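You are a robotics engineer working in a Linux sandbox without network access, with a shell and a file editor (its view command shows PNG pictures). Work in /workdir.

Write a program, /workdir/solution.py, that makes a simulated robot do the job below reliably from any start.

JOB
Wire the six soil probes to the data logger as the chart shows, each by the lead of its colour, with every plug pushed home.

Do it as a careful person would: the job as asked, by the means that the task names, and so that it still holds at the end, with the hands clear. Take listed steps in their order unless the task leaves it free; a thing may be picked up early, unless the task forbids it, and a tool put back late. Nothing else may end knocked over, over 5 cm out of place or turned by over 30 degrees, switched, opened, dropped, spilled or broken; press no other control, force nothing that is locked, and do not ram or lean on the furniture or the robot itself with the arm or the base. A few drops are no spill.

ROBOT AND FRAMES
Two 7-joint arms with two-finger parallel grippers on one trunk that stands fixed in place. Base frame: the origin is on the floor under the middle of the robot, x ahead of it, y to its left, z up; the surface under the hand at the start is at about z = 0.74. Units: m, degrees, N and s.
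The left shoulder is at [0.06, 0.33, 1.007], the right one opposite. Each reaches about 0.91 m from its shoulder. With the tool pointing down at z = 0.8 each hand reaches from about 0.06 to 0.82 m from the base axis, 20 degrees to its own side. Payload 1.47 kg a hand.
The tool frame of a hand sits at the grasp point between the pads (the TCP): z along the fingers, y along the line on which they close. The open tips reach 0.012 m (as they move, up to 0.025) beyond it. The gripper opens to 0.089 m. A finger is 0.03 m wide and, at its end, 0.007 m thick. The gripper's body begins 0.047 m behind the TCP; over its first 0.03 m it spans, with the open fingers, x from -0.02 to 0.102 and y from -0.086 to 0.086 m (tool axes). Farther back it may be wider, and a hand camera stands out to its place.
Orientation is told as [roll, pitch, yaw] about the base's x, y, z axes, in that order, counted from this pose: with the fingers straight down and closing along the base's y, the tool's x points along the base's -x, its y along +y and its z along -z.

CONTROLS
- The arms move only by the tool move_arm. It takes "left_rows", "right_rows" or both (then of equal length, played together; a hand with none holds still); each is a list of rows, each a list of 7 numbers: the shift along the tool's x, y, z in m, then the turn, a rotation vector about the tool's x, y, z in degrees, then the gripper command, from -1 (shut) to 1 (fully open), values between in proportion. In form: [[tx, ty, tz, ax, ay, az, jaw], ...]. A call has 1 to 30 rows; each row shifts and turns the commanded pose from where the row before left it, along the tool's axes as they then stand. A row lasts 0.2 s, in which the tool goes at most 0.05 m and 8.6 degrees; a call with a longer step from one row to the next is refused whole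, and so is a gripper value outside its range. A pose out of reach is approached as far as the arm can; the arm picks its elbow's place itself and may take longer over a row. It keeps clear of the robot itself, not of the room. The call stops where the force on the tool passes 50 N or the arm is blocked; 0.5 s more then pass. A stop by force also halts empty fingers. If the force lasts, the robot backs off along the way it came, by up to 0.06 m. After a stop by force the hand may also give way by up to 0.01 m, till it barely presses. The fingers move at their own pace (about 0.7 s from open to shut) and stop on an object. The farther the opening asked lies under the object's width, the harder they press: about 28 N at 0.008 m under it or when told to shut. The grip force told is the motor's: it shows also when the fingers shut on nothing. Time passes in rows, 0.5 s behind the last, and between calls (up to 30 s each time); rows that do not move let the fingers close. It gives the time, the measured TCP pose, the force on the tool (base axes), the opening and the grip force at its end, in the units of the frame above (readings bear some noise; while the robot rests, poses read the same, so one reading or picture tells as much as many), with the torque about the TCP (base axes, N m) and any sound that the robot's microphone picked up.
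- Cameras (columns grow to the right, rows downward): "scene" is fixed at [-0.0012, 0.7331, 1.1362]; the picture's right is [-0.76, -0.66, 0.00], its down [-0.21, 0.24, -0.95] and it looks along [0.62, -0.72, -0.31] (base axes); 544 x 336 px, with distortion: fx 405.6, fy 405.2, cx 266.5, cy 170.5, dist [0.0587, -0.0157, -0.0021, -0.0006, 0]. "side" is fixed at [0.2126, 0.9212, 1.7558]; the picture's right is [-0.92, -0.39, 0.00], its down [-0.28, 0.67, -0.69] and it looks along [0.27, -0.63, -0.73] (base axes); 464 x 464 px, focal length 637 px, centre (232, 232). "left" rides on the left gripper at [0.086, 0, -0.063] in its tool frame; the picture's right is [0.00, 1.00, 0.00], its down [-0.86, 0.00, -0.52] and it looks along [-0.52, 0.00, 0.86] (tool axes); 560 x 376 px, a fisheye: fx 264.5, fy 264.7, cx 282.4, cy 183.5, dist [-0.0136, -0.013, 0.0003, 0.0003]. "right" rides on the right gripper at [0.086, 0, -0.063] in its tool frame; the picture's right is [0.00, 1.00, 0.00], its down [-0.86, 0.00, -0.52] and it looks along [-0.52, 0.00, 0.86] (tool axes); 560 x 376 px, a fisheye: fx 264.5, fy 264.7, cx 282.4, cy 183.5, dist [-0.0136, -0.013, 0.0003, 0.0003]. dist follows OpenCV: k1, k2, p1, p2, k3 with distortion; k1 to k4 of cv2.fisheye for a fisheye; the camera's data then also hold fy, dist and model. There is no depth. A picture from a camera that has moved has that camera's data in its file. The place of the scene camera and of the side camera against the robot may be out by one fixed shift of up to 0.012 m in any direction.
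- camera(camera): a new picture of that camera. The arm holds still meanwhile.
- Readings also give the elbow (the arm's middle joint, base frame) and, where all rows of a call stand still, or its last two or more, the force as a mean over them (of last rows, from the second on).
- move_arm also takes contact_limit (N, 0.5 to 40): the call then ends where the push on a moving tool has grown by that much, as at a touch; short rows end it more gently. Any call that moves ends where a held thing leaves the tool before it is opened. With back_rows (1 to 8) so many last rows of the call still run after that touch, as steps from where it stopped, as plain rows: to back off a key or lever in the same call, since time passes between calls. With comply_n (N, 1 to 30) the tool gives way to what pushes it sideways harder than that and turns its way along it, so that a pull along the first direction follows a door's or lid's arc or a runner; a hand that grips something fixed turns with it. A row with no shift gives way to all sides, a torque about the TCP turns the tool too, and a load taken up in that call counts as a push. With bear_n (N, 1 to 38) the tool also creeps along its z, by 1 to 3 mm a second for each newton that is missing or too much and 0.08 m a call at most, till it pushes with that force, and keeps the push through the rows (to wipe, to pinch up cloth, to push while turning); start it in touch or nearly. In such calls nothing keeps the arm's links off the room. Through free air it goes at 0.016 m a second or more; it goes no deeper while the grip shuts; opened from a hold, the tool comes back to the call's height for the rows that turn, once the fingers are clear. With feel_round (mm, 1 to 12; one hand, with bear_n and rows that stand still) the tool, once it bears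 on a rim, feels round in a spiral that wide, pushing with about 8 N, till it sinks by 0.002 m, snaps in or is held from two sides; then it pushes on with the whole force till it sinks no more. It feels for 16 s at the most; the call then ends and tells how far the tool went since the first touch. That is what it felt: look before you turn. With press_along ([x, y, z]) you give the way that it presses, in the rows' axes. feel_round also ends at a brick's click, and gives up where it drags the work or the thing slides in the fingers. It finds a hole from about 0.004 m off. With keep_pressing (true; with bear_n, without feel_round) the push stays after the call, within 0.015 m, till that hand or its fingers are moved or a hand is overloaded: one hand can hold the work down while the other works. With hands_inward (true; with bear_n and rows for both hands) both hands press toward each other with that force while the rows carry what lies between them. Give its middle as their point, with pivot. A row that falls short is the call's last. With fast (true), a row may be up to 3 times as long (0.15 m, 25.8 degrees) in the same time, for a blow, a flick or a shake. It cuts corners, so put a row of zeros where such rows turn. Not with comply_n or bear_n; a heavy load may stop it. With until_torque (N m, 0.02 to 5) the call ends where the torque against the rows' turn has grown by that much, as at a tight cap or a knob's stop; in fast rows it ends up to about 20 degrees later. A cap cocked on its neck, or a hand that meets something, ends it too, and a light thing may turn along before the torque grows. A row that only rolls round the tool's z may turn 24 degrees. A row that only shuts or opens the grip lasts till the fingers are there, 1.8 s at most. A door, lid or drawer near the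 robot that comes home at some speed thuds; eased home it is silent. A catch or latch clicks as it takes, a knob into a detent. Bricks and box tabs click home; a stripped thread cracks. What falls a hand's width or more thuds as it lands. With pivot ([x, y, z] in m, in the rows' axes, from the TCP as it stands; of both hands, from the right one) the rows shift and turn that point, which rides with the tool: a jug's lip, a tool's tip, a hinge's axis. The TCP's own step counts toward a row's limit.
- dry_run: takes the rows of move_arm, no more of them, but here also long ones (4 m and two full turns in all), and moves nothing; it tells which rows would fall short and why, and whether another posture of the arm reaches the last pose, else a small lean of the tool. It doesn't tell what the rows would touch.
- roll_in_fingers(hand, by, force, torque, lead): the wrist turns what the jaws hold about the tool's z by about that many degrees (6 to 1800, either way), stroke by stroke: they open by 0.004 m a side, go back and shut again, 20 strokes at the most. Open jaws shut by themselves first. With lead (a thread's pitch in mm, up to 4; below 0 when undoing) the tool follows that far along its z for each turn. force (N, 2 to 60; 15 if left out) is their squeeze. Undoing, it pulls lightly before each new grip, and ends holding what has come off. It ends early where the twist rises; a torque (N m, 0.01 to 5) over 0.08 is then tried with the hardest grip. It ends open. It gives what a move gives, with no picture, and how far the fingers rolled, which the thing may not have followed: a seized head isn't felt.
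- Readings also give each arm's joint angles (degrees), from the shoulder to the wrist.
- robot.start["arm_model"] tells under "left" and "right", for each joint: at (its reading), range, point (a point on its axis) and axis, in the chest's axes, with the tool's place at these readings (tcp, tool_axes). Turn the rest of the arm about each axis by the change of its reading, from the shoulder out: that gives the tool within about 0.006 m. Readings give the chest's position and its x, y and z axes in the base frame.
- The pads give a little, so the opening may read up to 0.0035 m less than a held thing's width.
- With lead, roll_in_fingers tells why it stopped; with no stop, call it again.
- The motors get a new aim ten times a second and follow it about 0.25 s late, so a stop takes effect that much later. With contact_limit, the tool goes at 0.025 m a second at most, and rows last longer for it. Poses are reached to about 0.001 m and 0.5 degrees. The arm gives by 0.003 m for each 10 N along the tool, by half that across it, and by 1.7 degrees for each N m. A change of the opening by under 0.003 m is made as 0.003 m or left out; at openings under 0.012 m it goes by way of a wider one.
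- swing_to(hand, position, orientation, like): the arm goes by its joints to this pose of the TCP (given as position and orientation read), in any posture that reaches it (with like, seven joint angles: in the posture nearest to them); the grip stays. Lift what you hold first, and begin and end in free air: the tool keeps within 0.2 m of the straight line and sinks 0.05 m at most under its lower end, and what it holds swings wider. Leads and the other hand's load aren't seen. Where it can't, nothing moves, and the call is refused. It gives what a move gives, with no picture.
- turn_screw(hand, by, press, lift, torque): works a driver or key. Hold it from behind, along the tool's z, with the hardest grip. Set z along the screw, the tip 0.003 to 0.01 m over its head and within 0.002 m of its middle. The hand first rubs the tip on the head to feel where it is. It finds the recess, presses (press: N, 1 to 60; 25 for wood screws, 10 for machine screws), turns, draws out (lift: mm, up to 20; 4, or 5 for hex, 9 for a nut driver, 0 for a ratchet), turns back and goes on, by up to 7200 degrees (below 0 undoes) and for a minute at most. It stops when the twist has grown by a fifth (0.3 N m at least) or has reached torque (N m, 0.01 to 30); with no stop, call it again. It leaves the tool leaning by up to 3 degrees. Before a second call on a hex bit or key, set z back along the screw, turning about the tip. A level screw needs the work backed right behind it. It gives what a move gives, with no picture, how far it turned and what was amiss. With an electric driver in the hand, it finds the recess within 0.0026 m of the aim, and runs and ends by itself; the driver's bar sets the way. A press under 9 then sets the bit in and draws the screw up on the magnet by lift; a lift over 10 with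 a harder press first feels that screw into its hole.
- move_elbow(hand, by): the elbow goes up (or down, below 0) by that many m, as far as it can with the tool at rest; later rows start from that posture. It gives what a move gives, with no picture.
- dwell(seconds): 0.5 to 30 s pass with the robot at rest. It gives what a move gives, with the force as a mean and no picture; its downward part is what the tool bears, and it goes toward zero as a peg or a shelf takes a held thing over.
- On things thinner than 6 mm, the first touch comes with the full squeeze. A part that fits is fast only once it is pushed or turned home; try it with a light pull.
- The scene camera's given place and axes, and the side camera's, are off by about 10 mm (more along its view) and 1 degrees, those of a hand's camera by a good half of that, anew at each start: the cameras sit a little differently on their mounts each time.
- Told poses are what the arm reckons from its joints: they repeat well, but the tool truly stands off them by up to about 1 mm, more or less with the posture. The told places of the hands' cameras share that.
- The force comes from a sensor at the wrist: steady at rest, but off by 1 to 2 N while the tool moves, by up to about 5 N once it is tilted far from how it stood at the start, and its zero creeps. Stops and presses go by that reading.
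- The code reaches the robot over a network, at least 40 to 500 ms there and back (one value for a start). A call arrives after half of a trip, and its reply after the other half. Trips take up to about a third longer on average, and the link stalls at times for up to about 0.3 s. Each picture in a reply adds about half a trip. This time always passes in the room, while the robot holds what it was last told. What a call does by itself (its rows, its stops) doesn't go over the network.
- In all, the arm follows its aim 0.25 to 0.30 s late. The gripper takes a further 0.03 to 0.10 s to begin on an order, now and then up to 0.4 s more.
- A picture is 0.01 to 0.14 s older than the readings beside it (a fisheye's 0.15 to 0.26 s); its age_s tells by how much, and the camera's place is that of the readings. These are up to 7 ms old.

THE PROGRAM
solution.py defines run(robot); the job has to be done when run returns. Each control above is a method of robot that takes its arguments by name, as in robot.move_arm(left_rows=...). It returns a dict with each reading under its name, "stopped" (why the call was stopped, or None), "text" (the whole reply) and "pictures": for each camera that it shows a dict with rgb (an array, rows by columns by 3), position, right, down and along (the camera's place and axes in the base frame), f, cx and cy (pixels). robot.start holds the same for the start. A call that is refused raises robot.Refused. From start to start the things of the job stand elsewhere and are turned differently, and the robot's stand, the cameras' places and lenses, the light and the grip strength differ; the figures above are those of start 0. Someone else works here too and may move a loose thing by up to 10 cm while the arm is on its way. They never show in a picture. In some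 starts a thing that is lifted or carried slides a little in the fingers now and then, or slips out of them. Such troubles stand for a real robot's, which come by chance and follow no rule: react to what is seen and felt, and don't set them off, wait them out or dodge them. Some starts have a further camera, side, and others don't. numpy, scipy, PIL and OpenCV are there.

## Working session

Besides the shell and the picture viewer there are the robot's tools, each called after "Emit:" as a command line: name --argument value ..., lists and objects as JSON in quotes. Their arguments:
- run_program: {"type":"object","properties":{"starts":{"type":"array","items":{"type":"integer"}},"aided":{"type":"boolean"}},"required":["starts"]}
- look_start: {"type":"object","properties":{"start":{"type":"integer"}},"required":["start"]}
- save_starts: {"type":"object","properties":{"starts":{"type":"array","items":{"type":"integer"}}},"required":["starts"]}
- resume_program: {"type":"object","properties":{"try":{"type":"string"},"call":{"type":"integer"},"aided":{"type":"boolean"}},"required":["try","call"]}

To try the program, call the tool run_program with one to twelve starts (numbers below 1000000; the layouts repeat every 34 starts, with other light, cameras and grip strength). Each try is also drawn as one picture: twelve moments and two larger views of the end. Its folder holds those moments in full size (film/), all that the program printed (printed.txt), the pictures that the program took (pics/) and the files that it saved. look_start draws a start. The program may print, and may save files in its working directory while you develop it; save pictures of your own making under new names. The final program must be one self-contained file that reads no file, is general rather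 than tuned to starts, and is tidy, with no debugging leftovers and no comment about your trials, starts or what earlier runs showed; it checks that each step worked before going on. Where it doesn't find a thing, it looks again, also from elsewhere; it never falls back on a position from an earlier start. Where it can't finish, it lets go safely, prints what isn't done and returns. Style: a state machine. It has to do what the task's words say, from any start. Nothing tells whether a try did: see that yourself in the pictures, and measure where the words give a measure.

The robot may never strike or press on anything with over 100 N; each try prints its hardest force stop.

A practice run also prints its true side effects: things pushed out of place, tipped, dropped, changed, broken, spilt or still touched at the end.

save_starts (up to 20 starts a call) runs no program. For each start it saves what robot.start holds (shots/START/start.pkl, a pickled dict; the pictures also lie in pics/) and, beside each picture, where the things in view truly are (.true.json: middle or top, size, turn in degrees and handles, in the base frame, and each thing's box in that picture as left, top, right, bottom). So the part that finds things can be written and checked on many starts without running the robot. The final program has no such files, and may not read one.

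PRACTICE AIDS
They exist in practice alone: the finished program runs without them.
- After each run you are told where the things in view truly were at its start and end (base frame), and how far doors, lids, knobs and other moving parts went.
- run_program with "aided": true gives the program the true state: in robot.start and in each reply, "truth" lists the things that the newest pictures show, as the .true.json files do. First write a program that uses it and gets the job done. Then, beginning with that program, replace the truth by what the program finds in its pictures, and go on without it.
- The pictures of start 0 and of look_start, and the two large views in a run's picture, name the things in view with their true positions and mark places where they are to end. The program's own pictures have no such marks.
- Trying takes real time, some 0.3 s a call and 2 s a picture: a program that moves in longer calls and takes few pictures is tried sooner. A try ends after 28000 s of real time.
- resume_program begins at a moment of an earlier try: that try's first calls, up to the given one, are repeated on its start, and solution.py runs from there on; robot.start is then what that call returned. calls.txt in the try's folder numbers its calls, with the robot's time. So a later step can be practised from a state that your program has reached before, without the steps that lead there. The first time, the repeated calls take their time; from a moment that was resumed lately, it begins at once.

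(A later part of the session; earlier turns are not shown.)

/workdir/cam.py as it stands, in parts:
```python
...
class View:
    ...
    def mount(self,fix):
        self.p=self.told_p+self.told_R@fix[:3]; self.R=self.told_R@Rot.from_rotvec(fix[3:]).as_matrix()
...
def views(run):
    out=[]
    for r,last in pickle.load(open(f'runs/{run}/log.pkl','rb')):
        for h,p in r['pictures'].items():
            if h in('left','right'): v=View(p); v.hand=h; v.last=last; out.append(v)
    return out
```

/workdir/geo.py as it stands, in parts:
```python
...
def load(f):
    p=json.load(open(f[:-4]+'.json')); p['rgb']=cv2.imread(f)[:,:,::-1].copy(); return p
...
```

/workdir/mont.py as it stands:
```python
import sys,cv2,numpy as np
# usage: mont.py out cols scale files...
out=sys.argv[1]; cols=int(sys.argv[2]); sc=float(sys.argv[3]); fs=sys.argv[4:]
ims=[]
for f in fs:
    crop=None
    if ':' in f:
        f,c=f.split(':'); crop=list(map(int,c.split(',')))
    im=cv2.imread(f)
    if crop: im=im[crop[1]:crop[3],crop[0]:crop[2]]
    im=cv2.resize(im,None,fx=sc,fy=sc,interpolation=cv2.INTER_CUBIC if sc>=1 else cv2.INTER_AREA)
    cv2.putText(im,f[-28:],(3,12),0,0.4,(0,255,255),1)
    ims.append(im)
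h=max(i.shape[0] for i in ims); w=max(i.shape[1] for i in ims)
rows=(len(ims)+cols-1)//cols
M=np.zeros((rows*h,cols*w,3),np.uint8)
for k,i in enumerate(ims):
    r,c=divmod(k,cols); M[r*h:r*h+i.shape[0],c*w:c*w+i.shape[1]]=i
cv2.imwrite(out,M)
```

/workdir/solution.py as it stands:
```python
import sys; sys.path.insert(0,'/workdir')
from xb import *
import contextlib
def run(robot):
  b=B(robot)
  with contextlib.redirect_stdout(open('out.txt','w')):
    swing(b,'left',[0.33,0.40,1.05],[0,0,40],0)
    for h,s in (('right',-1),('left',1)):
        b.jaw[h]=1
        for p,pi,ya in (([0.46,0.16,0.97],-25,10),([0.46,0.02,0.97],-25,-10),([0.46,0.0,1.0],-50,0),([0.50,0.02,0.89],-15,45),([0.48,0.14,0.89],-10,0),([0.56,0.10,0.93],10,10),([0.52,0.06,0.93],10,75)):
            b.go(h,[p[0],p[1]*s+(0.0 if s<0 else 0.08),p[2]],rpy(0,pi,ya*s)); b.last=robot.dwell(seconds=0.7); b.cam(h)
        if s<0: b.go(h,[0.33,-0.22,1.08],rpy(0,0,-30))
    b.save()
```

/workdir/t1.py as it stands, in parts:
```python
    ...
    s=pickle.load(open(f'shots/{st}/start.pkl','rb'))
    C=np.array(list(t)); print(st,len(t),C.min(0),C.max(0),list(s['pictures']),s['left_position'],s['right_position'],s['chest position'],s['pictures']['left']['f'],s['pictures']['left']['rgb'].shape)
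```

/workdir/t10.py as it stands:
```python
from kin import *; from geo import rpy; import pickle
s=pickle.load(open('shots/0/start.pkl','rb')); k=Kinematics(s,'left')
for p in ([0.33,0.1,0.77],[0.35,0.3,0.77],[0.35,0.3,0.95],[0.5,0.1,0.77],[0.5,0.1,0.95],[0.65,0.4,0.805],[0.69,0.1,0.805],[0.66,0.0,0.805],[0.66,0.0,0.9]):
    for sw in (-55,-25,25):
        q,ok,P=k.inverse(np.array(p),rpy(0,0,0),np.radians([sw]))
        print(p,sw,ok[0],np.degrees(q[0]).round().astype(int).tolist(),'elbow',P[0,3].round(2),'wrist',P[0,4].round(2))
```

View /workdir/v/a.png

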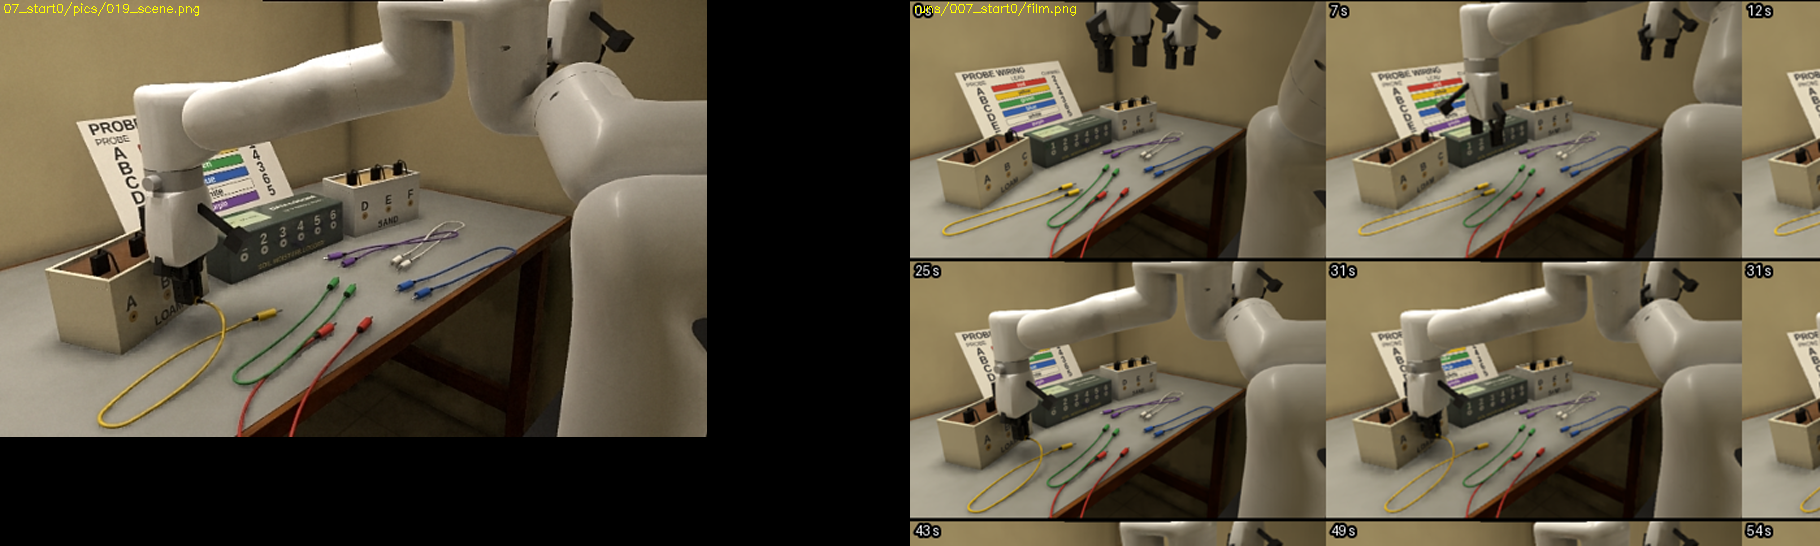

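```bash
cd /workdir && df -h . | tail -1 && mkdir -p src old && mv t[1-9].py t10.py old/
cat > src/p1_geometry.py <<'E'
"""Wires six soil probes to a data logger as the chart behind the logger shows.

The hand cameras find the sockets, the chart and the plugs. A state machine then takes one plug
after the other from the table, feels it into its socket and pushes it home.
Lengths are in metres and angles in radians, unless they are said to be in degrees.
"""
from dataclasses import dataclass, field, replace

import cv2
import numpy as np
from scipy.ndimage import maximum_filter
from scipy.optimize import least_squares, linear_sum_assignment
from scipy.spatial.transform import Rotation
from scipy.special import expit

UP = np.array([0.0, 0.0, 1.0])
DEG = np.pi / 180
HANDS = ("right", "left")
FINGERS_DOWN = np.diag([-1.0, 1.0, -1.0])


# ---------------------------------------------------------------- geometry

def wrap(angle):
    return (angle + np.pi) % (2 * np.pi) - np.pi


def norm(v):
    return np.linalg.norm(v, axis=-1)


def unit(v):
    return v / norm(v)[..., None]


def heading(yaw, rise=0.0):
    return np.array([np.cos(yaw) * np.cos(rise), np.sin(yaw) * np.cos(rise), np.sin(rise)])


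def at_height(point, z):
    return np.array([point[0], point[1], z])


def grid(origin, right, down, columns, rows):
    return origin + columns[None, :, None] * right + rows[:, None, None] * down


def attitude(yaw, lean=0.0, roll=0.0):
    """Tool axes: the fingers lean toward the heading, and the whole is rolled about the heading."""
    return Rotation.from_euler("ZXY", [yaw, roll, -lean]).as_matrix() @ FINGERS_DOWN


def attitude_angles(axes):
    yaw, roll, pitch = Rotation.from_matrix(axes @ FINGERS_DOWN).as_euler("ZXY")
    return np.array([yaw, -pitch, roll])


class View:
    """A picture of a fisheye hand camera, with the camera's place."""

    def __init__(self, picture, hand, mount):
        self.hand = hand
        self.rgb = np.asarray(picture["rgb"])
        self.focal = np.array([picture["f"], picture.get("fy", picture["f"])])
        self.centre = np.array([picture["cx"], picture["cy"]])
        self.dist = np.array(picture["dist"], float)
        self.told_place = np.array(picture["position"], float)
        self.told_axes = np.column_stack([picture["right"], picture["down"], picture["along"]])
        self.remount(mount)

    def remount(self, mount):
        """Corrects the told place by a shift and a turn in the camera's own axes."""
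        self.place = self.told_place + self.told_axes @ mount[:3]
        self.axes = self.told_axes @ Rotation.from_rotvec(mount[3:]).as_matrix()

    def _bent(self, angle):
        return angle * np.polyval([*self.dist[3::-1], 1.0], angle ** 2)

    def pixel(self, points):
        local = (points - self.place) @ self.axes
        radius = norm(local[..., :2]) + 1e-12
        scale = self._bent(np.arctan2(radius, local[..., 2])) / radius
        return local[..., :2] * scale[..., None] * self.focal + self.centre

    def ray(self, pixels):
        offset = (pixels - self.centre) / self.focal
        radius = angle = norm(offset) + 1e-12
        for _ in range(6):
            angle = angle + radius - self._bent(angle)
        sideways = offset * (np.sin(angle) / radius)[..., None]
        return np.concatenate([sideways, np.cos(angle)[..., None]], -1) @ self.axes.T

    def shows(self, points, margin=6):
        pixels = self.pixel(points)
        inside = (pixels > margin) & (pixels < np.array(self.rgb.shape[1::-1]) - margin)
        return inside.all(-1) & (norm((pixels - self.centre) / self.focal) < 1.0)

    def sample(self, points, image=None):
        pixels = self.pixel(points).astype(np.float32)
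        image = self.rgb if image is None else image
        return cv2.remap(image.astype(np.float32), pixels[..., 0], pixels[..., 1], cv2.INTER_LINEAR)


E
cat > src/p2_sockets.py <<'E'
# ---------------------------------------------------------------- the logger and the planters

TABLE_Z = 0.74
SOCKET_HEIGHT = 0.045


@dataclass
class Box:
    """The logger or a planter: its socket row's middle, and the yaw of the way into the sockets."""
    kind: str
    middle: np.ndarray
    yaw: float

    SHAPES = {  # sockets, their pitch, width, depth, height
        "logger": (6, 0.045, 0.285, 0.11, 0.088),
        "planter": (3, 0.070, 0.200, 0.11, 0.112),
    }

    @property
    def inward(self):
        return heading(self.yaw)

    @property
    def across(self):
        return heading(self.yaw - np.pi / 2)

    @property
    def sockets(self):
        count, pitch = self.SHAPES[self.kind][:2]
        return self.middle + np.outer((np.arange(count) - (count - 1) / 2) * pitch, self.across)

    def moved(self, change):
        return Box(self.kind, self.middle + change[:3], self.yaw + change[3])

    def distance(self, points):
        """How far the points are from the box; below zero inside it."""
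        size = np.array(self.SHAPES[self.kind][2:])
        centre = self.middle + self.inward * size[1] / 2 + UP * (size[2] / 2 - SOCKET_HEIGHT)
        beyond = np.abs((points - centre) @ np.column_stack([self.across, self.inward, UP])) - size / 2
        return norm(np.maximum(beyond, 0)) + np.minimum(beyond.max(-1), 0)


def ring_likeness(patch, kind, step):
    """How much each place of a head-on picture of a box's face looks like a socket's ring."""
    half = round(0.0105 / step)
    radius = np.hypot(*np.mgrid[-half:half + 1, -half:half + 1]) * step
    ring, hole = (expit((r - radius) / 0.0007) for r in (0.008, 0.0026))
    if kind == "logger":
        image, model = patch.mean(2) / (patch.mean() + 1), ring - hole
    else:
        log = np.log(patch + 8)
        image = np.dstack([log[..., 0] - log[..., 2], 0.6 * log[..., 0]])
        model = np.dstack([ring - 0.6 * hole, -0.2 * ring - 0.6 * hole])
    match = cv2.matchTemplate(image.astype(np.float32), model.astype(np.float32), cv2.TM_CCOEFF_NORMED)
    return np.pad(np.nan_to_num(match), half)


def find_boxes(view, kind):
    """All boxes of a kind whose whole socket row is in view, the clearest first."""
    z = TABLE_Z + SOCKET_HEIGHT
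    rings = []
    for x in np.arange(view.place[0] + 0.1, 0.88, 0.04):
        points = grid(np.array([x, view.place[1], z]), heading(-np.pi / 2), -UP,
                      np.arange(-0.5, 0.5, 0.001), np.arange(-0.04, 0.04, 0.001))
        match = ring_likeness(view.sample(points), kind, 0.001)
        for peak in zip(*np.nonzero((match > 0.62) & (match == maximum_filter(match, 9)))):
            ray = points[peak] - view.place
            place = view.place + ray * (z - view.place[2]) / ray[2]
            if abs(place[0] - x) < 0.03:
                rings.append((match[peak], place))
    scores, places = [], []
    for score, place in sorted(rings, key=lambda ring: -ring[0]):
        if all(norm(place - other) > 0.008 for other in places):
            scores.append(score)
            places.append(place)
    count, pitch = Box.SHAPES[kind][:2]
    found = []
    for first in places:
        for last in places:
            span = last - first
            yaw = np.arctan2(span[0], -span[1])
            if abs(norm(span) / (pitch * (count - 1)) - 1) < 0.1 and abs(yaw) < 45 * DEG:
                misses = norm(np.linspace(first, last, count)[:, None] - np.array(places))
                if misses.min(1).max() < 0.006:
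                    found.append((np.take(scores, misses.argmin(1)).mean(), Box(kind, (first + last) / 2, yaw)))
    return [box for _, box in sorted(found, key=lambda entry: -entry[0])]


def find_ring(view, box, socket, reach):
    """The pixel of the socket ring within reach of where it is expected, or None."""
    ray = socket - view.place
    if not view.shows(socket) or unit(ray) @ box.inward < 0.4 or norm(ray) > 0.5:
        return None
    step = 0.0004
    span = np.arange(-reach - 0.011, reach + 0.011, step)
    points = grid(socket, box.across, -UP, span, span)
    match = ring_likeness(view.sample(points), box.kind, step)
    i, j = np.unravel_index(match.argmax(), match.shape)
    if match[i, j] < 0.72 or match[i - 1:i + 2, j - 1:j + 2].min() <= 0:
        return None
    down, right = ((a - c) / (2 * (a - 2 * b + c) - 1e-9)
                   for a, b, c in (match[i - 1:i + 2, j], match[i, j - 1:j + 2]))
    return view.pixel(points[i, j] + step * (right * box.across - down * UP))


def find_rings(view, box, reach):
    """The numbers and the pixels of the box's sockets that the view shows."""
    pixels = [find_ring(view, box, socket, reach) for socket in box.sockets]
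    seen = [i for i, pixel in enumerate(pixels) if pixel is not None]
    return seen, np.array([pixels[i] for i in seen]).reshape(-1, 2)


def calibrate(views, boxes):
    """Fits the boxes' places and the cameras' mounts to all views.

    Returns the boxes, the mounts by hand, and for each view the misses of its rings in pixels.
    """
    def unpack(x):
        mounts = dict(zip(HANDS, x[:12].reshape(2, 6)))
        for view in views:
            view.remount(mounts[view.hand])
        return [box.moved(change) for box, change in zip(boxes, x[12:].reshape(-1, 4))], mounts

    def misses(x):
        sockets = [box.sockets for box in unpack(x)[0]]
        return [np.vstack([view.pixel(row[seen]) - pixels for row, (seen, pixels) in zip(sockets, found)])
                for view, found in zip(views, rings)]

    def residuals(x):
        return np.r_[np.vstack(misses(x)).ravel() / 0.4, x[:12] / np.tile(np.repeat([0.006, 0.012], 3), 2),
                     x[12:] / 0.05]

    x = np.zeros(12 + 4 * len(boxes))
    for reach in (0.016, 0.006, 0.003):
        fitted = unpack(x)[0]
        rings = [[find_rings(view, box, reach) for box in fitted] for view in views]
        x = least_squares(residuals, x, loss="cauchy", x_scale=0.001).x
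    return *unpack(x), [norm(miss) for miss in misses(x)]


E
cat > src/p5_arm.py <<'E'
# ---------------------------------------------------------------- the arms

FULL_GAP = 0.0888
TRAVEL_Z = 0.93
WRIST_LENGTH = 0.247


class Trouble(Exception):
    """A step did not work."""


class Kinematics:
    """The arm's joints. The swivel tells the elbow's place: 0 is on top, above 0 is outward."""

    def __init__(self, start, hand):
        model, chest = start["arm_model"][hand], np.array(start["chest position"])
        self.side = 1 if hand == "left" else -1
        self.zero = np.radians(model["at"])
        self.points = np.array(model["point"]) + chest
        self.axes = unit(np.array(model["axis"]))
        self.tcp = np.array(model["tcp"]) + chest
        self.tool = np.array(model["tool_axes"]).T
        self.shoulder = self.points[0]

    def forward(self, joints):
        """For rows of joint angles: the TCP, the tool's axes, and a point and the axis of each joint."""
        turn, shift = np.tile(np.eye(3), (len(joints), 1, 1)), 0
        points, axes = [], []
        for point, axis, angles in zip(self.points, self.axes, (joints - self.zero).T):
            points.append(turn @ point + shift)
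            axes.append(turn @ axis)
            turn = turn @ Rotation.from_rotvec(np.outer(angles, axis)).as_matrix()
            shift = points[-1] - turn @ point
        return turn @ self.tcp + shift, turn @ self.tool, np.stack(points, 1), np.stack(axes, 1)

    def swivel(self, points):
        line = unit(points[:, 4] - self.shoulder)
        out = unit(np.cross(UP, line))
        elbow = points[:, 3] - self.shoulder
        return np.arctan2(self.side * (elbow * out).sum(1), (elbow * np.cross(line, out)).sum(1))

    def azimuth(self, place):
        return np.arctan2(place[1] - self.shoulder[1], place[0] - self.shoulder[0])

    def inverse(self, place, axes, swivels):
        """For each swivel: the joint angles, whether they reach the pose, and the elbow's place."""
        joints = np.tile(np.radians([0.0, 35, 0, 100, 0, 55, 0]), (len(swivels), 1))
        joints[:, 0] = -self.side * self.azimuth(place) - swivels
        joints[:, 2], joints[:, 4] = swivels, -swivels / 2
        along = axes[:, 0] @ self.forward(joints)[1]
        joints[:, 6] = np.arctan2(along[:, 1], along[:, 0]) * np.sign(self.axes[6] @ self.tool[:, 2])
        for _ in range(25):
            tcp, tool, points, hinges = self.forward(joints)
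            swivel = self.swivel(points)
            twist = Rotation.from_matrix(axes @ tool.transpose(0, 2, 1)).as_rotvec()
            error = np.column_stack([4 * (place - tcp), twist, wrap(swivels - swivel)])
            if norm(error).max() < 1e-3:
                break
            effect = np.zeros((len(joints), 7, 7))
            effect[..., :3], effect[..., 3:6] = 4 * np.cross(hinges, tcp[:, None] - points), hinges
            for i in range(4):
                nudged = points + 1e-4 * np.cross(hinges[:, i, None], points - points[:, i, None])
                effect[:, i, 6] = wrap(self.swivel(nudged) - swivel) * 1e4
            step = np.linalg.solve(effect @ effect.transpose(0, 2, 1) + 1e-4 * np.eye(7),
                                   effect @ error[..., None])[..., 0]
            joints += step * np.minimum(1, 0.5 / (np.abs(step).max(1, keepdims=True) + 1e-9))
        joints = wrap(joints)
        mirrored = np.where(np.abs(swivels) < 10 * DEG, np.abs(joints[:, 2]) > np.pi / 2, joints[:, 1] < 0)
        joints[mirrored, :3] = wrap(joints[mirrored, :3] * [1, -1, 1] + [np.pi, 0, np.pi])
        return joints, norm(error) < 4e-3, points[:, 3]


class Arm:
    """One arm with its gripper and camera. `readings` is shared by both arms and kept up to date."""

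    def __init__(self, robot, hand, readings):
        self.robot, self.hand, self.readings = robot, hand, readings
        self.model = Kinematics(robot.start, hand)
        self.side = self.model.side
        self.jaw = 1.0
        self.mount = np.zeros(6)
        self.heard = ""

    def _read(self, name):
        return np.array(self.readings[f"{self.hand}_{name}"], float)

    @property
    def place(self):
        return self._read("position")

    @property
    def axes(self):
        return Rotation.from_euler("xyz", self._read("orientation"), degrees=True).as_matrix() @ FINGERS_DOWN

    @property
    def joints(self):
        return np.radians(self._read("joint angles"))

    @property
    def swivel(self):
        return self.model.swivel(self.model.forward(self.joints[None])[2])[0]

    @property
    def force(self):
        return self._read("contact_force")

    @property
    def gap(self):
        return float(self._read("finger_gap"))

    def _call(self, control, **arguments):
        """Returns whether the control ran to its end."""
        try:
            reply = control(**arguments)
        except self.robot.Refused as refusal:
            raise Trouble(f"the {self.hand} arm refused a move ({refusal})") from refusal
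        self.readings.update(reply)
        self.heard += "".join(line for line in reply["text"].splitlines() if line.startswith("heard"))
        return not reply["stopped"]

    def play(self, steps, rest=0, **options):
        """Runs steps (shift and turn in the tool's axes), then rests. False if it was stopped."""
        rows = [[*map(float, step), self.jaw] for step in [*steps, *np.zeros((rest, 6))]]
        return all(self._call(self.robot.move_arm, **{f"{self.hand}_rows": rows[i:i + 30]}, **options)
                   for i in range(0, len(rows), 30))

    def steps(self, *poses, stride=0.04, turns=0):
        """Steps through the poses. Each turn goes the short way, the first plus so many whole turns."""
        place, angles, steps = self.place, attitude_angles(self.axes), []
        for goal, axes in poses:
            change = wrap(attitude_angles(axes) - angles) + [2 * np.pi * turns, 0, 0]
            count = int(max(1, np.ceil(norm(goal - place) / stride), np.ceil(np.abs(change).sum() / (8.4 * DEG))))
            for i in range(count):
                before, after = (attitude(*(angles + change * k / count)) for k in (i, i + 1))
                steps.append([*(goal - place) @ before / count,
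                              *Rotation.from_matrix(before.T @ after).as_rotvec(degrees=True)])
            place, angles, turns = goal, angles + change, 0
        return steps

    def is_at(self, place, axes, within=0.006):
        return norm(self.place - place) < within and Rotation.from_matrix(self.axes.T @ axes).magnitude() < 3 * DEG

    def move(self, *poses, stride=0.04, turns=0, rest=0, **options):
        """Goes through the poses and checks that it got to the last."""
        if not self.play(self.steps(*poses, stride=stride, turns=turns), rest, **options):
            raise Trouble(f"the {self.hand} arm was stopped on its way")
        if not self.is_at(*poses[-1]):
            self.play(self.steps(poses[-1], stride=stride), rest, **options)
        if not self.is_at(*poses[-1]):
            raise Trouble(f"the {self.hand} arm fell short of its goal")

    def shift(self, by, **options):
        self.move((self.place + by, self.axes), **options)

    def set_gap(self, gap):
        self.jaw = 2 * gap / FULL_GAP - 1
        self.play([], rest=1)

    def rise(self):
        if self.place[2] < TRAVEL_Z - 0.02:
            self.move((at_height(self.place, TRAVEL_Z), self.axes))

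    def travel(self, place, axes, rest=0):
        """Takes the empty hand to a pose in free air, turning the way that its wrist allows."""
        self.rise()
        last_joint = self.model.inverse(place, axes, np.array([self.swivel]))[0][0, 6]
        short_way = wrap(attitude_angles(axes)[0] - attitude_angles(self.axes)[0])
        sweep = self.model.azimuth(place) - self.model.azimuth(self.place)
        turns = round((self.side * (last_joint - self.joints[6]) + sweep - short_way) / (2 * np.pi))
        self.move((place, axes), turns=turns, rest=rest)

    def take_posture(self, place, axes, swivel):
        """Swings the empty hand to a pose in free air, with the elbow at this swivel."""
        like = np.degrees(self.model.inverse(place, axes, np.array([swivel]))[0][0])
        orientation = Rotation.from_matrix(axes @ FINGERS_DOWN).as_euler("xyz", degrees=True)
        if not self._call(self.robot.swing_to, hand=self.hand, position=place.tolist(),
                          orientation=orientation.tolist(), like=like.tolist()):
            raise Trouble(f"the {self.hand} arm was stopped in a swing")

    def look(self):
        return View(self.robot.camera(camera=self.hand)["pictures"][self.hand], self.hand, self.mount)


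E
cat > src/dev_wrap.py <<'E'


# DEV ONLY
import pickle as _pickle, time as _time, contextlib as _ctx, traceback as _tb, sys as _sys
class _Logged:
    def __init__(s, robot):
        s._r = robot; s.start = robot.start; s.Refused = robot.Refused; s.log = []; s._keep('start', {}, robot.start)
    def _keep(s, name, k, r):
        c = dict(r); c['pictures'] = {h: {a: (cv2.imencode('.png', np.ascontiguousarray(b))[1] if a == 'rgb' else b) for a, b in p.items()} for h, p in (r.get('pictures') or {}).items() if h in HANDS}
        s.log.append((name, k, c))
    def __getattr__(s, name):
        f = getattr(s._r, name)
        def call(**k):
            try: r = f(**k)
            except s._r.Refused as e:
                s.log.append((name, k, str(e))); print(f'  #{len(s.log)-1} {name} REFUSED {e}'); raise
            s._keep(name, k, r); n = len(s.log) - 1
            h = k.get('hand') or ('left' if 'left_rows' in k else 'right')
            if name == 'camera': print(f'  #{n} camera {k["camera"]}')
            elif name == 'dry_run': print(f'  #{n} dry', r['text'][:300].replace('\n', ' | '))
            else:
                extra = [l[:110] for l in r['text'].split('\n') if not l.startswith(('left_', 'right_', 'chest', 'time_s')) and 'joints allow' not in l]
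                print(f'  #{n} {name[:5]} {h[0]} {len(k.get(h+"_rows", []))}', r[h+'_position'], r[h+'_orientation'], 'q', np.round(r[h+'_joint angles']).astype(int).tolist(), 'F', r[h+'_contact_force'], 'gap', r[h+'_finger_gap'], 't', r['time_s'], '>> ' + ' | '.join(extra) if extra else '')
            return r
        return call
_run = run
def run(robot):
    r = _Logged(robot); t = _time.time()
    with open('out.txt', 'w', buffering=1) as f, _ctx.redirect_stdout(f):
        try: _run(r)
        except Exception: _tb.print_exc(file=f)
    _pickle.dump(r.log, open('log.pkl', 'wb'))
    L = [l for l in open('out.txt') if not l.startswith(' ')]
    print(''.join(L[-3:])[-400:], len(r.log), 'calls', round(_time.time() - t), 's')
E
cat > build.sh <<'E'
#!/bin/bash
cd /workdir
cat src/p[1-9]*.py > sol.py
if [ "$1" = final ]; then cp sol.py solution.py
elif [ -n "$1" ]; then cat sol.py $1 src/dev_wrap.py > solution.py
else cat sol.py src/dev_wrap.py > solution.py; fi
python -m py_compile solution.py
E
chmod +x build.sh
cat > x_survey.py <<'E'
def run(robot):
    rd = dict(robot.start); A = {h: Arm(robot, h, rd) for h in HANDS}
    views = []; L = None
    A['left'].travel(np.array([0.33, 0.42, 1.02]), attitude(40*DEG))
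    for h in HANDS:
        a = A[h]; s = a.side
        try: a.take_posture(np.array([0.46, s*0.10, 1.0]), attitude(s*15*DEG), 0.0)
        except Trouble as e: print(e)
        print('  swivel', a.swivel/DEG)
        if L is None:
            a.travel(np.array([0.44, 0.04, 1.0]), attitude(0, 50*DEG), rest=3); views.append(a.look())
            L = find_boxes(views[0], 'logger')[0].middle
            print('logger', L, [b.middle.round(3) for b in find_boxes(views[0], 'planter')])
        for back, side, z, lean, yaw in ((0.18, 0.0, 0.95, 45, 0), (0.17, 0.02, 0.92, 20, 25), (0.14, 0.12, 0.92, 0, 10), (0.17, 0.13, 0.94, -20, 20), (0.17, 0.03, 0.92, 0, 50), (0.20, 0.03, 0.94, -10, 85)):
            R = attitude(s*yaw*DEG, lean*DEG); p = np.array([L[0]-back, L[1]+s*side, z])
            out = at_height(p - WRIST_LENGTH*R[:, 2] - a.model.shoulder, 0)
            p -= unit(out)*max(0, norm(out)-0.64)
            try: a.travel(p, R, rest=3)
            except Trouble as e: print(e)
            views.append(a.look()); print('  swivel', a.swivel/DEG, rd[h+'_elbow'])
        if h == 'right': a.travel(np.array([0.32, max(L[1]-0.42, -0.40), 1.0]), attitude(-35*DEG)); print('  swivel', a.swivel/DEG, rd[h+'_elbow'])
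E
./build.sh x_survey.py
```

```text
/dev/vda        252G  1.8G   80G   3% /
```

Emit:
run_program --starts '[29,33,32]'

```text
start 29: the program ran to its end; ended at 26 s after 17 calls; force stops 0; side effects: none; picture: runs/013_start29/film.png
truly, at the start (base frame, m): probe lead middle [0.387, 0.315, 0.744]; probe plug middle [0.321, 0.168, 0.746], turned 4.0 degrees; probe plug middle [0.361, 0.156, 0.746], turned 19.0 degrees; probe lead middle [0.466, 0.474, 0.743]; probe plug middle [0.433, 0.317, 0.747], turned -45.0 degrees; probe plug middle [0.471, 0.314, 0.746], turned 132.0 degrees; probe lead middle [0.38, 0.313, 0.744]; probe plug middle [0.433, 0.164, 0.746], turned -158.0 degrees; probe plug middle [0.469, 0.177, 0.746], turned -158.0 degrees; probe lead middle [0.377, -0.094, 0.743]; probe plug middle [0.337, 0.068, 0.746], turned -172.0 degrees; probe plug middle [0.375, 0.06, 0.746], turned 6.0 degrees; probe lead middle [0.446, -0.118, 0.742]; probe plug middle [0.419, 0.041, 0.746], turned 127.0 degrees; probe plug middle [0.456, 0.043, 0.746], turned 25.0 degrees; probe lead middle [0.52, -0.099, 0.742]
truly, at the end (base frame, m): probe lead middle [0.387, 0.315, 0.744]; probe plug middle [0.321, 0.168, 0.746], turned 4.0 degrees; probe plug middle [0.361, 0.156, 0.746], turned 19.0 degrees; probe lead middle [0.466, 0.474, 0.743]; probe plug middle [0.433, 0.317, 0.747], turned -45.0 degrees; probe plug middle [0.471, 0.314, 0.746], turned 132.0 degrees; probe lead middle [0.38, 0.313, 0.744]; probe plug middle [0.433, 0.164, 0.746], turned -158.0 degrees; probe plug middle [0.469, 0.177, 0.746], turned -158.0 degrees; probe lead middle [0.377, -0.094, 0.743]; probe plug middle [0.337, 0.068, 0.746], turned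 -172.0 degrees; probe plug middle [0.375, 0.06, 0.746], turned 6.0 degrees; probe lead middle [0.446, -0.118, 0.742]; probe plug middle [0.419, 0.041, 0.746], turned 127.0 degrees; probe plug middle [0.456, 0.043, 0.746], turned 25.0 degrees; probe lead middle [0.52, -0.099, 0.742]
logger [0.5661765  0.14341027 0.785     ] [array([ 0.564, -0.115,  0.785]), array([0.596, 0.408, 0.785])]
Traceback (most recent call last):
<run_path>.Trouble: the right arm was stopped on its way
 18 calls 17 s

start 33: the program ran to its end; ended at 45 s after 30 calls; force stops 0; side effects: none; picture: runs/013_start33/film.png
truly, at the start (base frame, m): probe lead middle [0.463, 0.443, 0.744]; probe plug middle [0.388, 0.304, 0.746], turned 169.0 degrees; probe plug middle [0.431, 0.282, 0.746], turned 152.0 degrees; probe lead middle [0.483, 0.463, 0.744]; probe plug middle [0.463, 0.283, 0.747], turned -172.0 degrees; probe plug middle [0.508, 0.336, 0.746], turned 158.0 degrees; probe lead middle [0.557, 0.449, 0.742]; probe plug middle [0.54, 0.29, 0.746], turned 4.0 degrees; probe plug middle [0.577, 0.29, 0.746], turned 179.0 degrees; probe lead middle [0.373, 0.023, 0.742]; probe plug middle [0.413, 0.179, 0.746], turned -21.0 degrees; probe plug middle [0.449, 0.165, 0.746], turned -21.0 degrees; probe lead middle [0.448, -0.098, 0.742]; probe plug middle [0.455, 0.062, 0.746], turned -2.0 degrees; probe plug middle [0.493, 0.056, 0.746], turned 163.0 degrees; probe lead middle [0.566, -0.148, 0.742]
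truly, at the end (base frame, m): probe lead middle [0.463, 0.443, 0.744]; probe plug middle [0.388, 0.304, 0.746], turned 169.0 degrees; probe plug middle [0.431, 0.282, 0.746], turned 152.0 degrees; probe lead middle [0.483, 0.463, 0.744]; probe plug middle [0.463, 0.283, 0.747], turned -172.0 degrees; probe plug middle [0.508, 0.336, 0.746], turned 158.0 degrees; probe lead middle [0.557, 0.449, 0.742]; probe plug middle [0.54, 0.29, 0.746], turned 4.0 degrees; probe plug middle [0.577, 0.29, 0.746], turned 179.0 degrees; probe lead middle [0.373, 0.023, 0.742]; probe plug middle [0.413, 0.179, 0.746], turned -21.0 degrees; probe plug middle [0.449, 0.165, 0.746], turned -21.0 degrees; probe lead middle [0.448, -0.098, 0.742]; probe plug middle [0.455, 0.062, 0.746], turned -2.0 degrees; probe plug middle [0.493, 0.056, 0.746], turned 163.0 degrees; probe lead middle [0.566, -0.148, 0.742]
logger [0.60924143 0.14354737 0.785     ] [array([ 0.604, -0.124,  0.785]), array([0.617, 0.398, 0.785])]
 31 calls 28 s

start 32: the program ran to its end; ended at 43 s after 30 calls; force stops 0; side effects: none; picture: runs/013_start32/film.png
truly, at the start (base frame, m): probe lead middle [0.482, 0.133, 0.742]; probe plug middle [0.386, 0.003, 0.746], turned 122.0 degrees; probe plug middle [0.42, -0.016, 0.746], turned 0.0 degrees; probe lead middle [0.536, 0.234, 0.743]; probe plug middle [0.468, 0.095, 0.746], turned 127.0 degrees; probe plug middle [0.501, 0.077, 0.746], turned -18.0 degrees; probe lead middle [0.525, 0.107, 0.746]; probe plug middle [0.51, -0.051, 0.746], turned 110.0 degrees; probe plug middle [0.548, -0.049, 0.746], turned 7.0 degrees; probe lead middle [0.354, -0.283, 0.741]; probe plug middle [0.378, -0.124, 0.746], turned -15.0 degrees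; probe plug middle [0.414, -0.134, 0.746], turned -15.0 degrees; probe lead middle [0.479, -0.363, 0.742]; probe plug middle [0.479, -0.202, 0.746], turned 0.0 degrees; probe plug middle [0.517, -0.207, 0.746], turned 166.0 degrees; probe lead middle [0.553, -0.287, 0.742]
truly, at the end (base frame, m): probe lead middle [0.482, 0.133, 0.742]; probe plug middle [0.386, 0.003, 0.746], turned 122.0 degrees; probe plug middle [0.42, -0.016, 0.746], turned 0.0 degrees; probe lead middle [0.536, 0.234, 0.743]; probe plug middle [0.468, 0.095, 0.746], turned 127.0 degrees; probe plug middle [0.501, 0.077, 0.746], turned -18.0 degrees; probe lead middle [0.525, 0.107, 0.746]; probe plug middle [0.51, -0.051, 0.746], turned 110.0 degrees; probe plug middle [0.548, -0.049, 0.746], turned 7.0 degrees; probe lead middle [0.354, -0.283, 0.741]; probe plug middle [0.378, -0.124, 0.746], turned -15.0 degrees; probe plug middle [0.414, -0.134, 0.746], turned -15.0 degrees; probe lead middle [0.479, -0.363, 0.742]; probe plug middle [0.479, -0.202, 0.746], turned 0.0 degrees; probe plug middle [0.517, -0.207, 0.746], turned 166.0 degrees; probe lead middle [0.553, -0.287, 0.742]
logger [ 0.63622284 -0.0582547   0.785     ] [array([0.618, 0.222, 0.785]), array([ 0.643, -0.347,  0.785])]
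 31 calls 27 s
```

```bash
cd /workdir && cut -c1-260 runs/013_start29/out.txt | grep -v camera; grep -v camera runs/013_start33/out.txt | cut -c1-150 | head -50
```

```text
  #1 move_ l 5 [0.3298, 0.4204, 1.0195] [-0.3, 0.3, 40.1] q [47, -60, -42, 139, -35, 93, -119] F [-0.1, 0.1, 0.2] gap 0.0887 t 1.7 
  #2 swing r 0 [0.4595, -0.1009, 0.9999] [0.0, -0.2, -14.8] q [24, -3, 6, 115, 0, 68, -136] F [0.0, -0.2, 0.0] gap 0.0887 t 3.1 
  swivel -0.3428730582949674
  #3 move_ r 11 [0.4408, 0.0409, 1.0002] [0.2, -49.9, -0.4] q [29, -4, 26, 129, -64, 42, -79] F [0.0, 0.0, 0.0] gap 0.0887 t 6.1 
logger [0.5661765  0.14341027 0.785     ] [array([ 0.564, -0.115,  0.785]), array([0.596, 0.408, 0.785])]
  #5 move_ r 7 [0.386, 0.1428, 0.95] [0.1, -44.9, -0.1] q [43, 14, 27, 114, -64, 55, -72] F [-0.1, 0.1, -0.1] gap 0.0887 t 9.0 
  swivel 6.349020784885055 [0.127, -0.2351, 1.2811]
  #7 move_ r 9 [0.3962, 0.1245, 0.9206] [-0.1, -19.9, -25.0] q [36, 22, 28, 101, -34, 64, -76] F [-0.1, -0.1, 0.2] gap 0.0887 t 11.7 
  swivel 10.452834265289003 [0.167, -0.2201, 1.2618]
  #9 move_ r 8 [0.4262, 0.0227, 0.9198] [0.3, -0.2, -9.8] q [15, 11, 31, 113, -7, 57, -121] F [-0.2, 0.2, 0.3] gap 0.0887 t 14.3 
  swivel 6.194883736233082 [0.1511, -0.2782, 1.2859]
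  #11 move_ r 7 [0.3966, 0.0139, 0.9408] [-0.4, 20.0, -20.0] q [9, 14, 31, 107, 11, 72, -124] F [0.0, 0.2, 0.3] gap 0.0887 t 16.7 
  swivel 7.511949398164806 [0.1659, -0.2851, 1.2809]
  #13 move_ r 10 [0.3967, 0.1135, 0.9195] [-0.1, 0.3, -50.3] q [29, 21, 28, 100, -11, 61, -70] F [0.1, 0.1, -0.1] gap 0.0887 t 19.7 
  swivel 10.064184328639671 [0.178, -0.2379, 1.264]
  #15 move_ r 9 [0.3661, 0.1127, 0.9396] [0.2, 9.8, -85.2] q [28, 10, 27, 113, 2, 51, -42] F [0.0, 0.3, -0.3] gap 0.0887 t 22.5 
  swivel 4.89422516246779 [0.136, -0.2631, 1.2869]
  #17 move_ r 10 [0.3329, -0.1705, 0.9814] [0.1, 2.7, -48.2] q [16, -31, 11, 143, 9, 69, -110] F [-0.1, -0.4, -0.3] gap 0.0887 t 25.9 >> the right forearm leant on something, up to 32 N | stops so far: 1 | stopped in row 9 (right hand): the arm was blocked; th
Traceback (most recent call last):
  File "solution.py", line 477, in run
    try: _run(r)
         ~~~~^^^
  File "solution.py", line 447, in run
    if h == 'right': a.travel(np.array([0.32, max(L[1]-0.42, -0.40), 1.0]), attitude(-35*DEG)); print('  swivel', a.swivel/DEG, rd[h+'_elbow'])
                     ~~~~~~~~^^^^^^^^^^^^^^^^^^^^^^^^^^^^^^^^^^^^^^^^^^^^^^^^^^^^^^^^^^^^^^^^^
  File "solution.py", line 413, in travel
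    self.move((place, axes), turns=turns, rest=rest)
    ~~~~~~~~~^^^^^^^^^^^^^^^^^^^^^^^^^^^^^^^^^^^^^^^
  File "solution.py", line 389, in move
    raise Trouble(f"the {self.hand} arm was stopped on its way")
<run_path>.Trouble: the right arm was stopped on its way
  #1 move_ l 5 [0.3291, 0.4202, 1.0194] [-0.3, -0.1, 40.2] q [-75, -54, 38, 140, 30, 88, 169] F [0.2, 0.4, 0.0] gap 0.0888 t 1.6 
  #2 swing r 0 [0.4603, -0.1001, 1.0002] [0.3, 0.1, -14.8] q [22, -3, 8, 115, 1, 68, -136] F [0.2, -0.1, -0.1] gap 0.0888 t 3.0 
  swivel -0.4705629688560169
  #3 move_ r 11 [0.4403, 0.0403, 0.9991] [-0.7, -49.9, 0.2] q [27, -4, 28, 129, -64, 43, -79] F [0.5, 0.3, 0.1] gap 0.0888 t 5.8 
logger [0.60924143 0.14354737 0.785     ] [array([ 0.604, -0.124,  0.785]), array([0.617, 0.398, 0.785])]
  #5 move_ r 6 [0.429, 0.1433, 0.9496] [0.2, -45.4, -0.2] q [34, 18, 32, 110, -68, 54, -73] F [0.6, 0.0, -0.2] gap 0.0888 t 8.2 
  swivel 9.834745790113564 [0.153, -0.2329, 1.2728]
  #7 move_ r 10 [0.439, 0.1237, 0.9204] [0.1, -20.0, -24.6] q [29, 27, 34, 95, -39, 66, -78] F [0.6, -0.4, -0.2] gap 0.0888 t 10.9 
  swivel 15.679135326496642 [0.1971, -0.221, 1.2479]
  #9 move_ r 8 [0.4687, 0.0236, 0.9204] [0.0, 0.1, -10.1] q [4, 20, 42, 104, -15, 61, -118] F [-0.1, 0.4, 0.0] gap 0.0888 t 13.2 
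  swivel 14.273815264634141 [0.1961, -0.286, 1.2681]
  #11 move_ r 7 [0.4396, 0.0139, 0.9404] [0.0, 20.1, -19.9] q [-2, 24, 44, 98, 1, 74, -120] F [0.0, 0.5, -0.3] gap 0.0888 t 15.2 
  swivel 17.12369440513922 [0.2132, -0.299, 1.2611]
  #13 move_ r 9 [0.4398, 0.1137, 0.9194] [-0.2, -0.2, -50.3] q [22, 28, 34, 92, -17, 65, -69] F [0.1, -0.1, 0.5] gap 0.0888 t 17.7 
  swivel 16.05702013398751 [0.213, -0.2361, 1.2448]
  #15 move_ r 9 [0.4096, 0.113, 0.9399] [-0.2, 10.2, -85.1] q [19, 17, 34, 106, -2, 53, -43] F [-0.1, 0.3, 0.1] gap 0.0888 t 20.2 
  swivel 9.69780754206047 [0.1699, -0.262, 1.2751]
  #17 move_ r 11 [0.32, -0.2769, 0.9995] [0.3, 0.1, -34.9] q [7, -43, 3, 148, 3, 76, -136] F [-0.2, -0.2, 0.0] gap 0.0888 t 23.2 
  swivel -3.6475776491459184 [-0.102, -0.3468, 1.2559]
  #18 swing l 0 [0.4598, 0.0998, 1.0002] [0.1, -0.1, 15.0] q [23, -3, 7, 115, 0, 68, -135] F [0.2, 0.2, -0.1] gap 0.0888 t 29.9 
  swivel -0.4042498044021823
  #19 move_ l 11 [0.4292, 0.1435, 0.9498] [-0.2, -44.9, 0.3] q [10, -29, 18, 160, -58, 14, -98] F [0.5, -0.3, 0.5] gap 0.0888 t 32.7 
  swivel -9.750715174271594 [-0.038, 0.33, 1.288]
  #21 move_ l 9 [0.439, 0.1637, 0.9204] [0.0, -20.1, 24.8] q [21, -15, 8, 144, -22, 40, -110] F [0.0, 0.1, 0.0] gap 0.0888 t 35.2 
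  swivel -2.310767785033323 [0.035, 0.3319, 1.304]
  #23 move_ l 8 [0.4698, 0.2631, 0.9188] [0.0, 0.0, 10.0] q [21, -7, -11, 133, -2, 54, -159] F [0.3, -0.1, 0.3] gap 0.0888 t 37.5 
  swivel 1.523308841177205 [0.077, 0.3339, 1.3039]
  #25 move_ l 7 [0.4393, 0.2736, 0.941] [-0.3, 20.0, 20.1] q [18, 0, -15, 120, 8, 79, -159] F [-0.1, 0.2, -0.3] gap 0.0888 t 39.5 
  swivel 0.04715585176812718 [0.1109, 0.3271, 1.3]
  #27 move_ l 9 [0.4386, 0.1737, 0.9196] [0.4, 0.2, 49.8] q [24, -8, -2, 134, 0, 55, -108] F [0.3, 0.2, 0.3] gap 0.0888 t 42.0 
  swivel 0.23282202327542217 [0.0719, 0.326, 1.304]
  #29 move_ l 9 [0.409, 0.173, 0.94] [-0.3, 9.7, 84.9] q [21, -17, -2, 140, 11, 55, -82] F [0.0, -0.1, 0.2] gap 0.0888 t 44.5 
  swivel 0.532332404919521 [0.028, 0.344, 1.303]
```

```bash
cd /workdir && cat > dev.py <<'E'
import pickle, numpy as np, cv2, json, glob, time
from sol import *
np.set_printoptions(precision=4,suppress=True,linewidth=200)
def find(run): return run if run.startswith('runs/') else sorted(glob.glob(f'/workdir/runs/{run}'))[-1]
def log(run):
    L=pickle.load(open(find(run)+'/log.pkl','rb'))
    for n,k,r in L:
        if isinstance(r,dict):
            for p in r['pictures'].values(): p['rgb']=cv2.imdecode(p['rgb'],1)
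    return L
def views(run):
    out=[]; last=None
    for i,(n,k,r) in enumerate(log(run)):
        if n=='camera' and k['camera'] in HANDS:
            h=k['camera']; v=View(r['pictures'][h],h,np.zeros(6)); v.n=i; v.last=last; out.append(v)
        elif isinstance(r,dict) and 'left_position' in r: last=r
    return out
def save(ims,cols,f='v/a.png',scale=1):
    ims=[np.clip(i,0,255).astype(np.uint8) for i in ims]; ims=[np.dstack([i]*3) if i.ndim==2 else i for i in ims]
    h=max(i.shape[0] for i in ims); w=max(i.shape[1] for i in ims); M=np.zeros((-(-len(ims)//cols)*(h+2),cols*(w+2),3),np.uint8)
    for k,i in enumerate(ims):
        r,c=divmod(k,cols); M[r*(h+2):r*(h+2)+i.shape[0],c*(w+2):c*(w+2)+i.shape[1]]=i
    cv2.imwrite('/workdir/'+f,cv2.resize(M[:,:,::-1],None,fx=scale,fy=scale,interpolation=cv2.INTER_CUBIC if scale>=1 else cv2.INTER_AREA))
def label(im,t):
    im=np.ascontiguousarray(np.clip(im,0,255).astype(np.uint8)); im=np.dstack([im]*3) if im.ndim==2 else im
    cv2.putText(im,str(t),(2,11),0,0.4,(0,255,255),1); return im
E
python -c "
from dev import *
L=log('013_start29'); r=L[-1][2]; print(r['right_elbow'],r['text'][-420:])
"; ls runs/013_start29/film; python mont.py v/a.png 2 1 $(ls runs/013_start29/film/* | tail -3) shots/29/pics/000_side.png
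```

```text
[-0.0469, -0.3501, 1.284] 5.7, -31.3, 10.9, 142.6, 8.9, 69.1, -110.1]
right_elbow: [-0.0469, -0.3501, 1.284]
right joints allow a turn about the tool's z of: [350.0, -150.0]
the right forearm leant on something, up to 32 N
chest position: [0.0, 0.0, 1.0069]
chest axes: [[1.0, 0.0, -0.0001], [0.0, 1.0, 0.0001], [0.0001, -0.0001, 1.0]]
stops so far: 1
stopped in row 9 (right hand): the arm was blocked; the commanded pose is now the measured one
00_0s.png
01_0s.png
02_6s.png
03_6s.png
04_12s.png
05_12s.png
06_17s.png
07_17s.png
08_22s.png
09_22s.png
10_26s.png
11_26s.png
```

View /workdir/v/a.png

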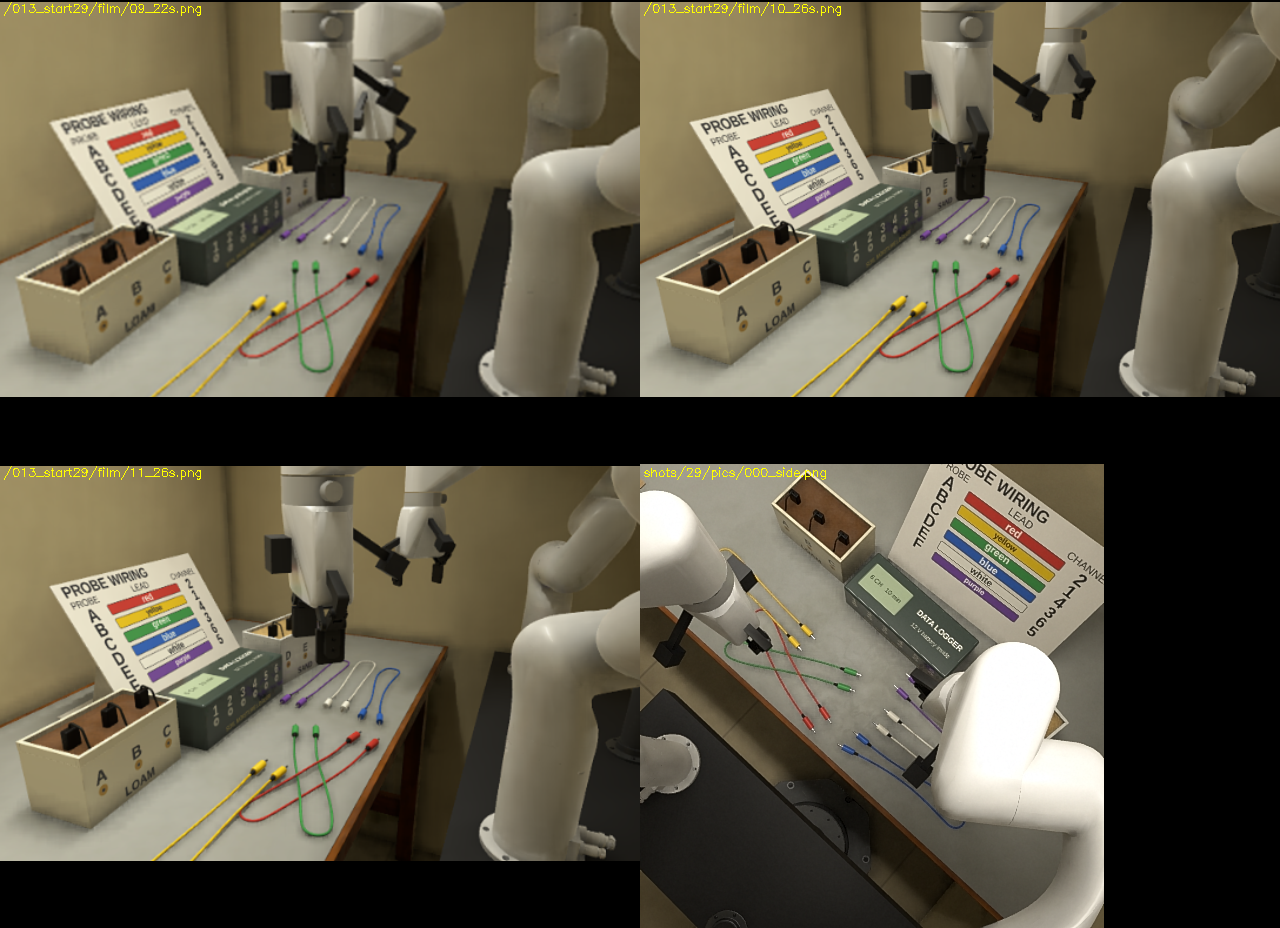

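```bash
cd /workdir
cat > x_survey.py <<'E'
def run(robot):
    rd = dict(robot.start); A = {h: Arm(robot, h, rd) for h in HANDS}
    views = []; L = None
    A['left'].travel(np.array([0.33, 0.42, 1.02]), attitude(40*DEG))
    for h in HANDS:
        a = A[h]; s = a.side
        try: a.take_posture(np.array([0.48, s*0.08, 0.98]), attitude(s*15*DEG), -25*DEG if h == 'right' else 0.0)
        except Trouble as e: print(e)
        if L is None:
            a.travel(np.array([0.45, 0.04, 1.0]), attitude(0, 45*DEG), rest=3); views.append(a.look())
            L = find_boxes(views[0], 'logger')[0].middle
        for back, side, z, lean, yaw in ((0.18, 0.0, 0.95, 45, 0), (0.17, 0.02, 0.92, 20, 25), (0.14, 0.12, 0.92, 0, 10), (0.17, 0.13, 0.94, -20, 20), (0.17, 0.03, 0.92, 0, 50), (0.20, 0.03, 0.94, -10, 85)):
            p = np.array([L[0]-back, L[1]+s*side, z])
            R = attitude(s*max(yaw*DEG, s*a.model.azimuth(p)+(45 if h == 'right' else 30)*DEG), lean*DEG)
            out = at_height(p - WRIST_LENGTH*R[:, 2] - a.model.shoulder, 0)
            p -= unit(out)*max(0, norm(out)-0.64)
            try: a.travel(p, R, rest=3)
            except Trouble as e: print(e)
            views.append(a.look()); print('  swivel', a.swivel/DEG, rd[h+'_elbow'])
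        if h == 'right':
            try: a.take_posture(np.array([0.48, s*0.08, 0.98]), attitude(60*DEG), -50*DEG)
            except Trouble as e: print(e)
            a.travel(np.array([0.33, max(L[1]-0.40, -0.38), 0.97]), attitude(25*DEG)); print('  swivel', a.swivel/DEG, rd[h+'_elbow'])
E
./build.sh x_survey.py
```

```text
(no output)
```

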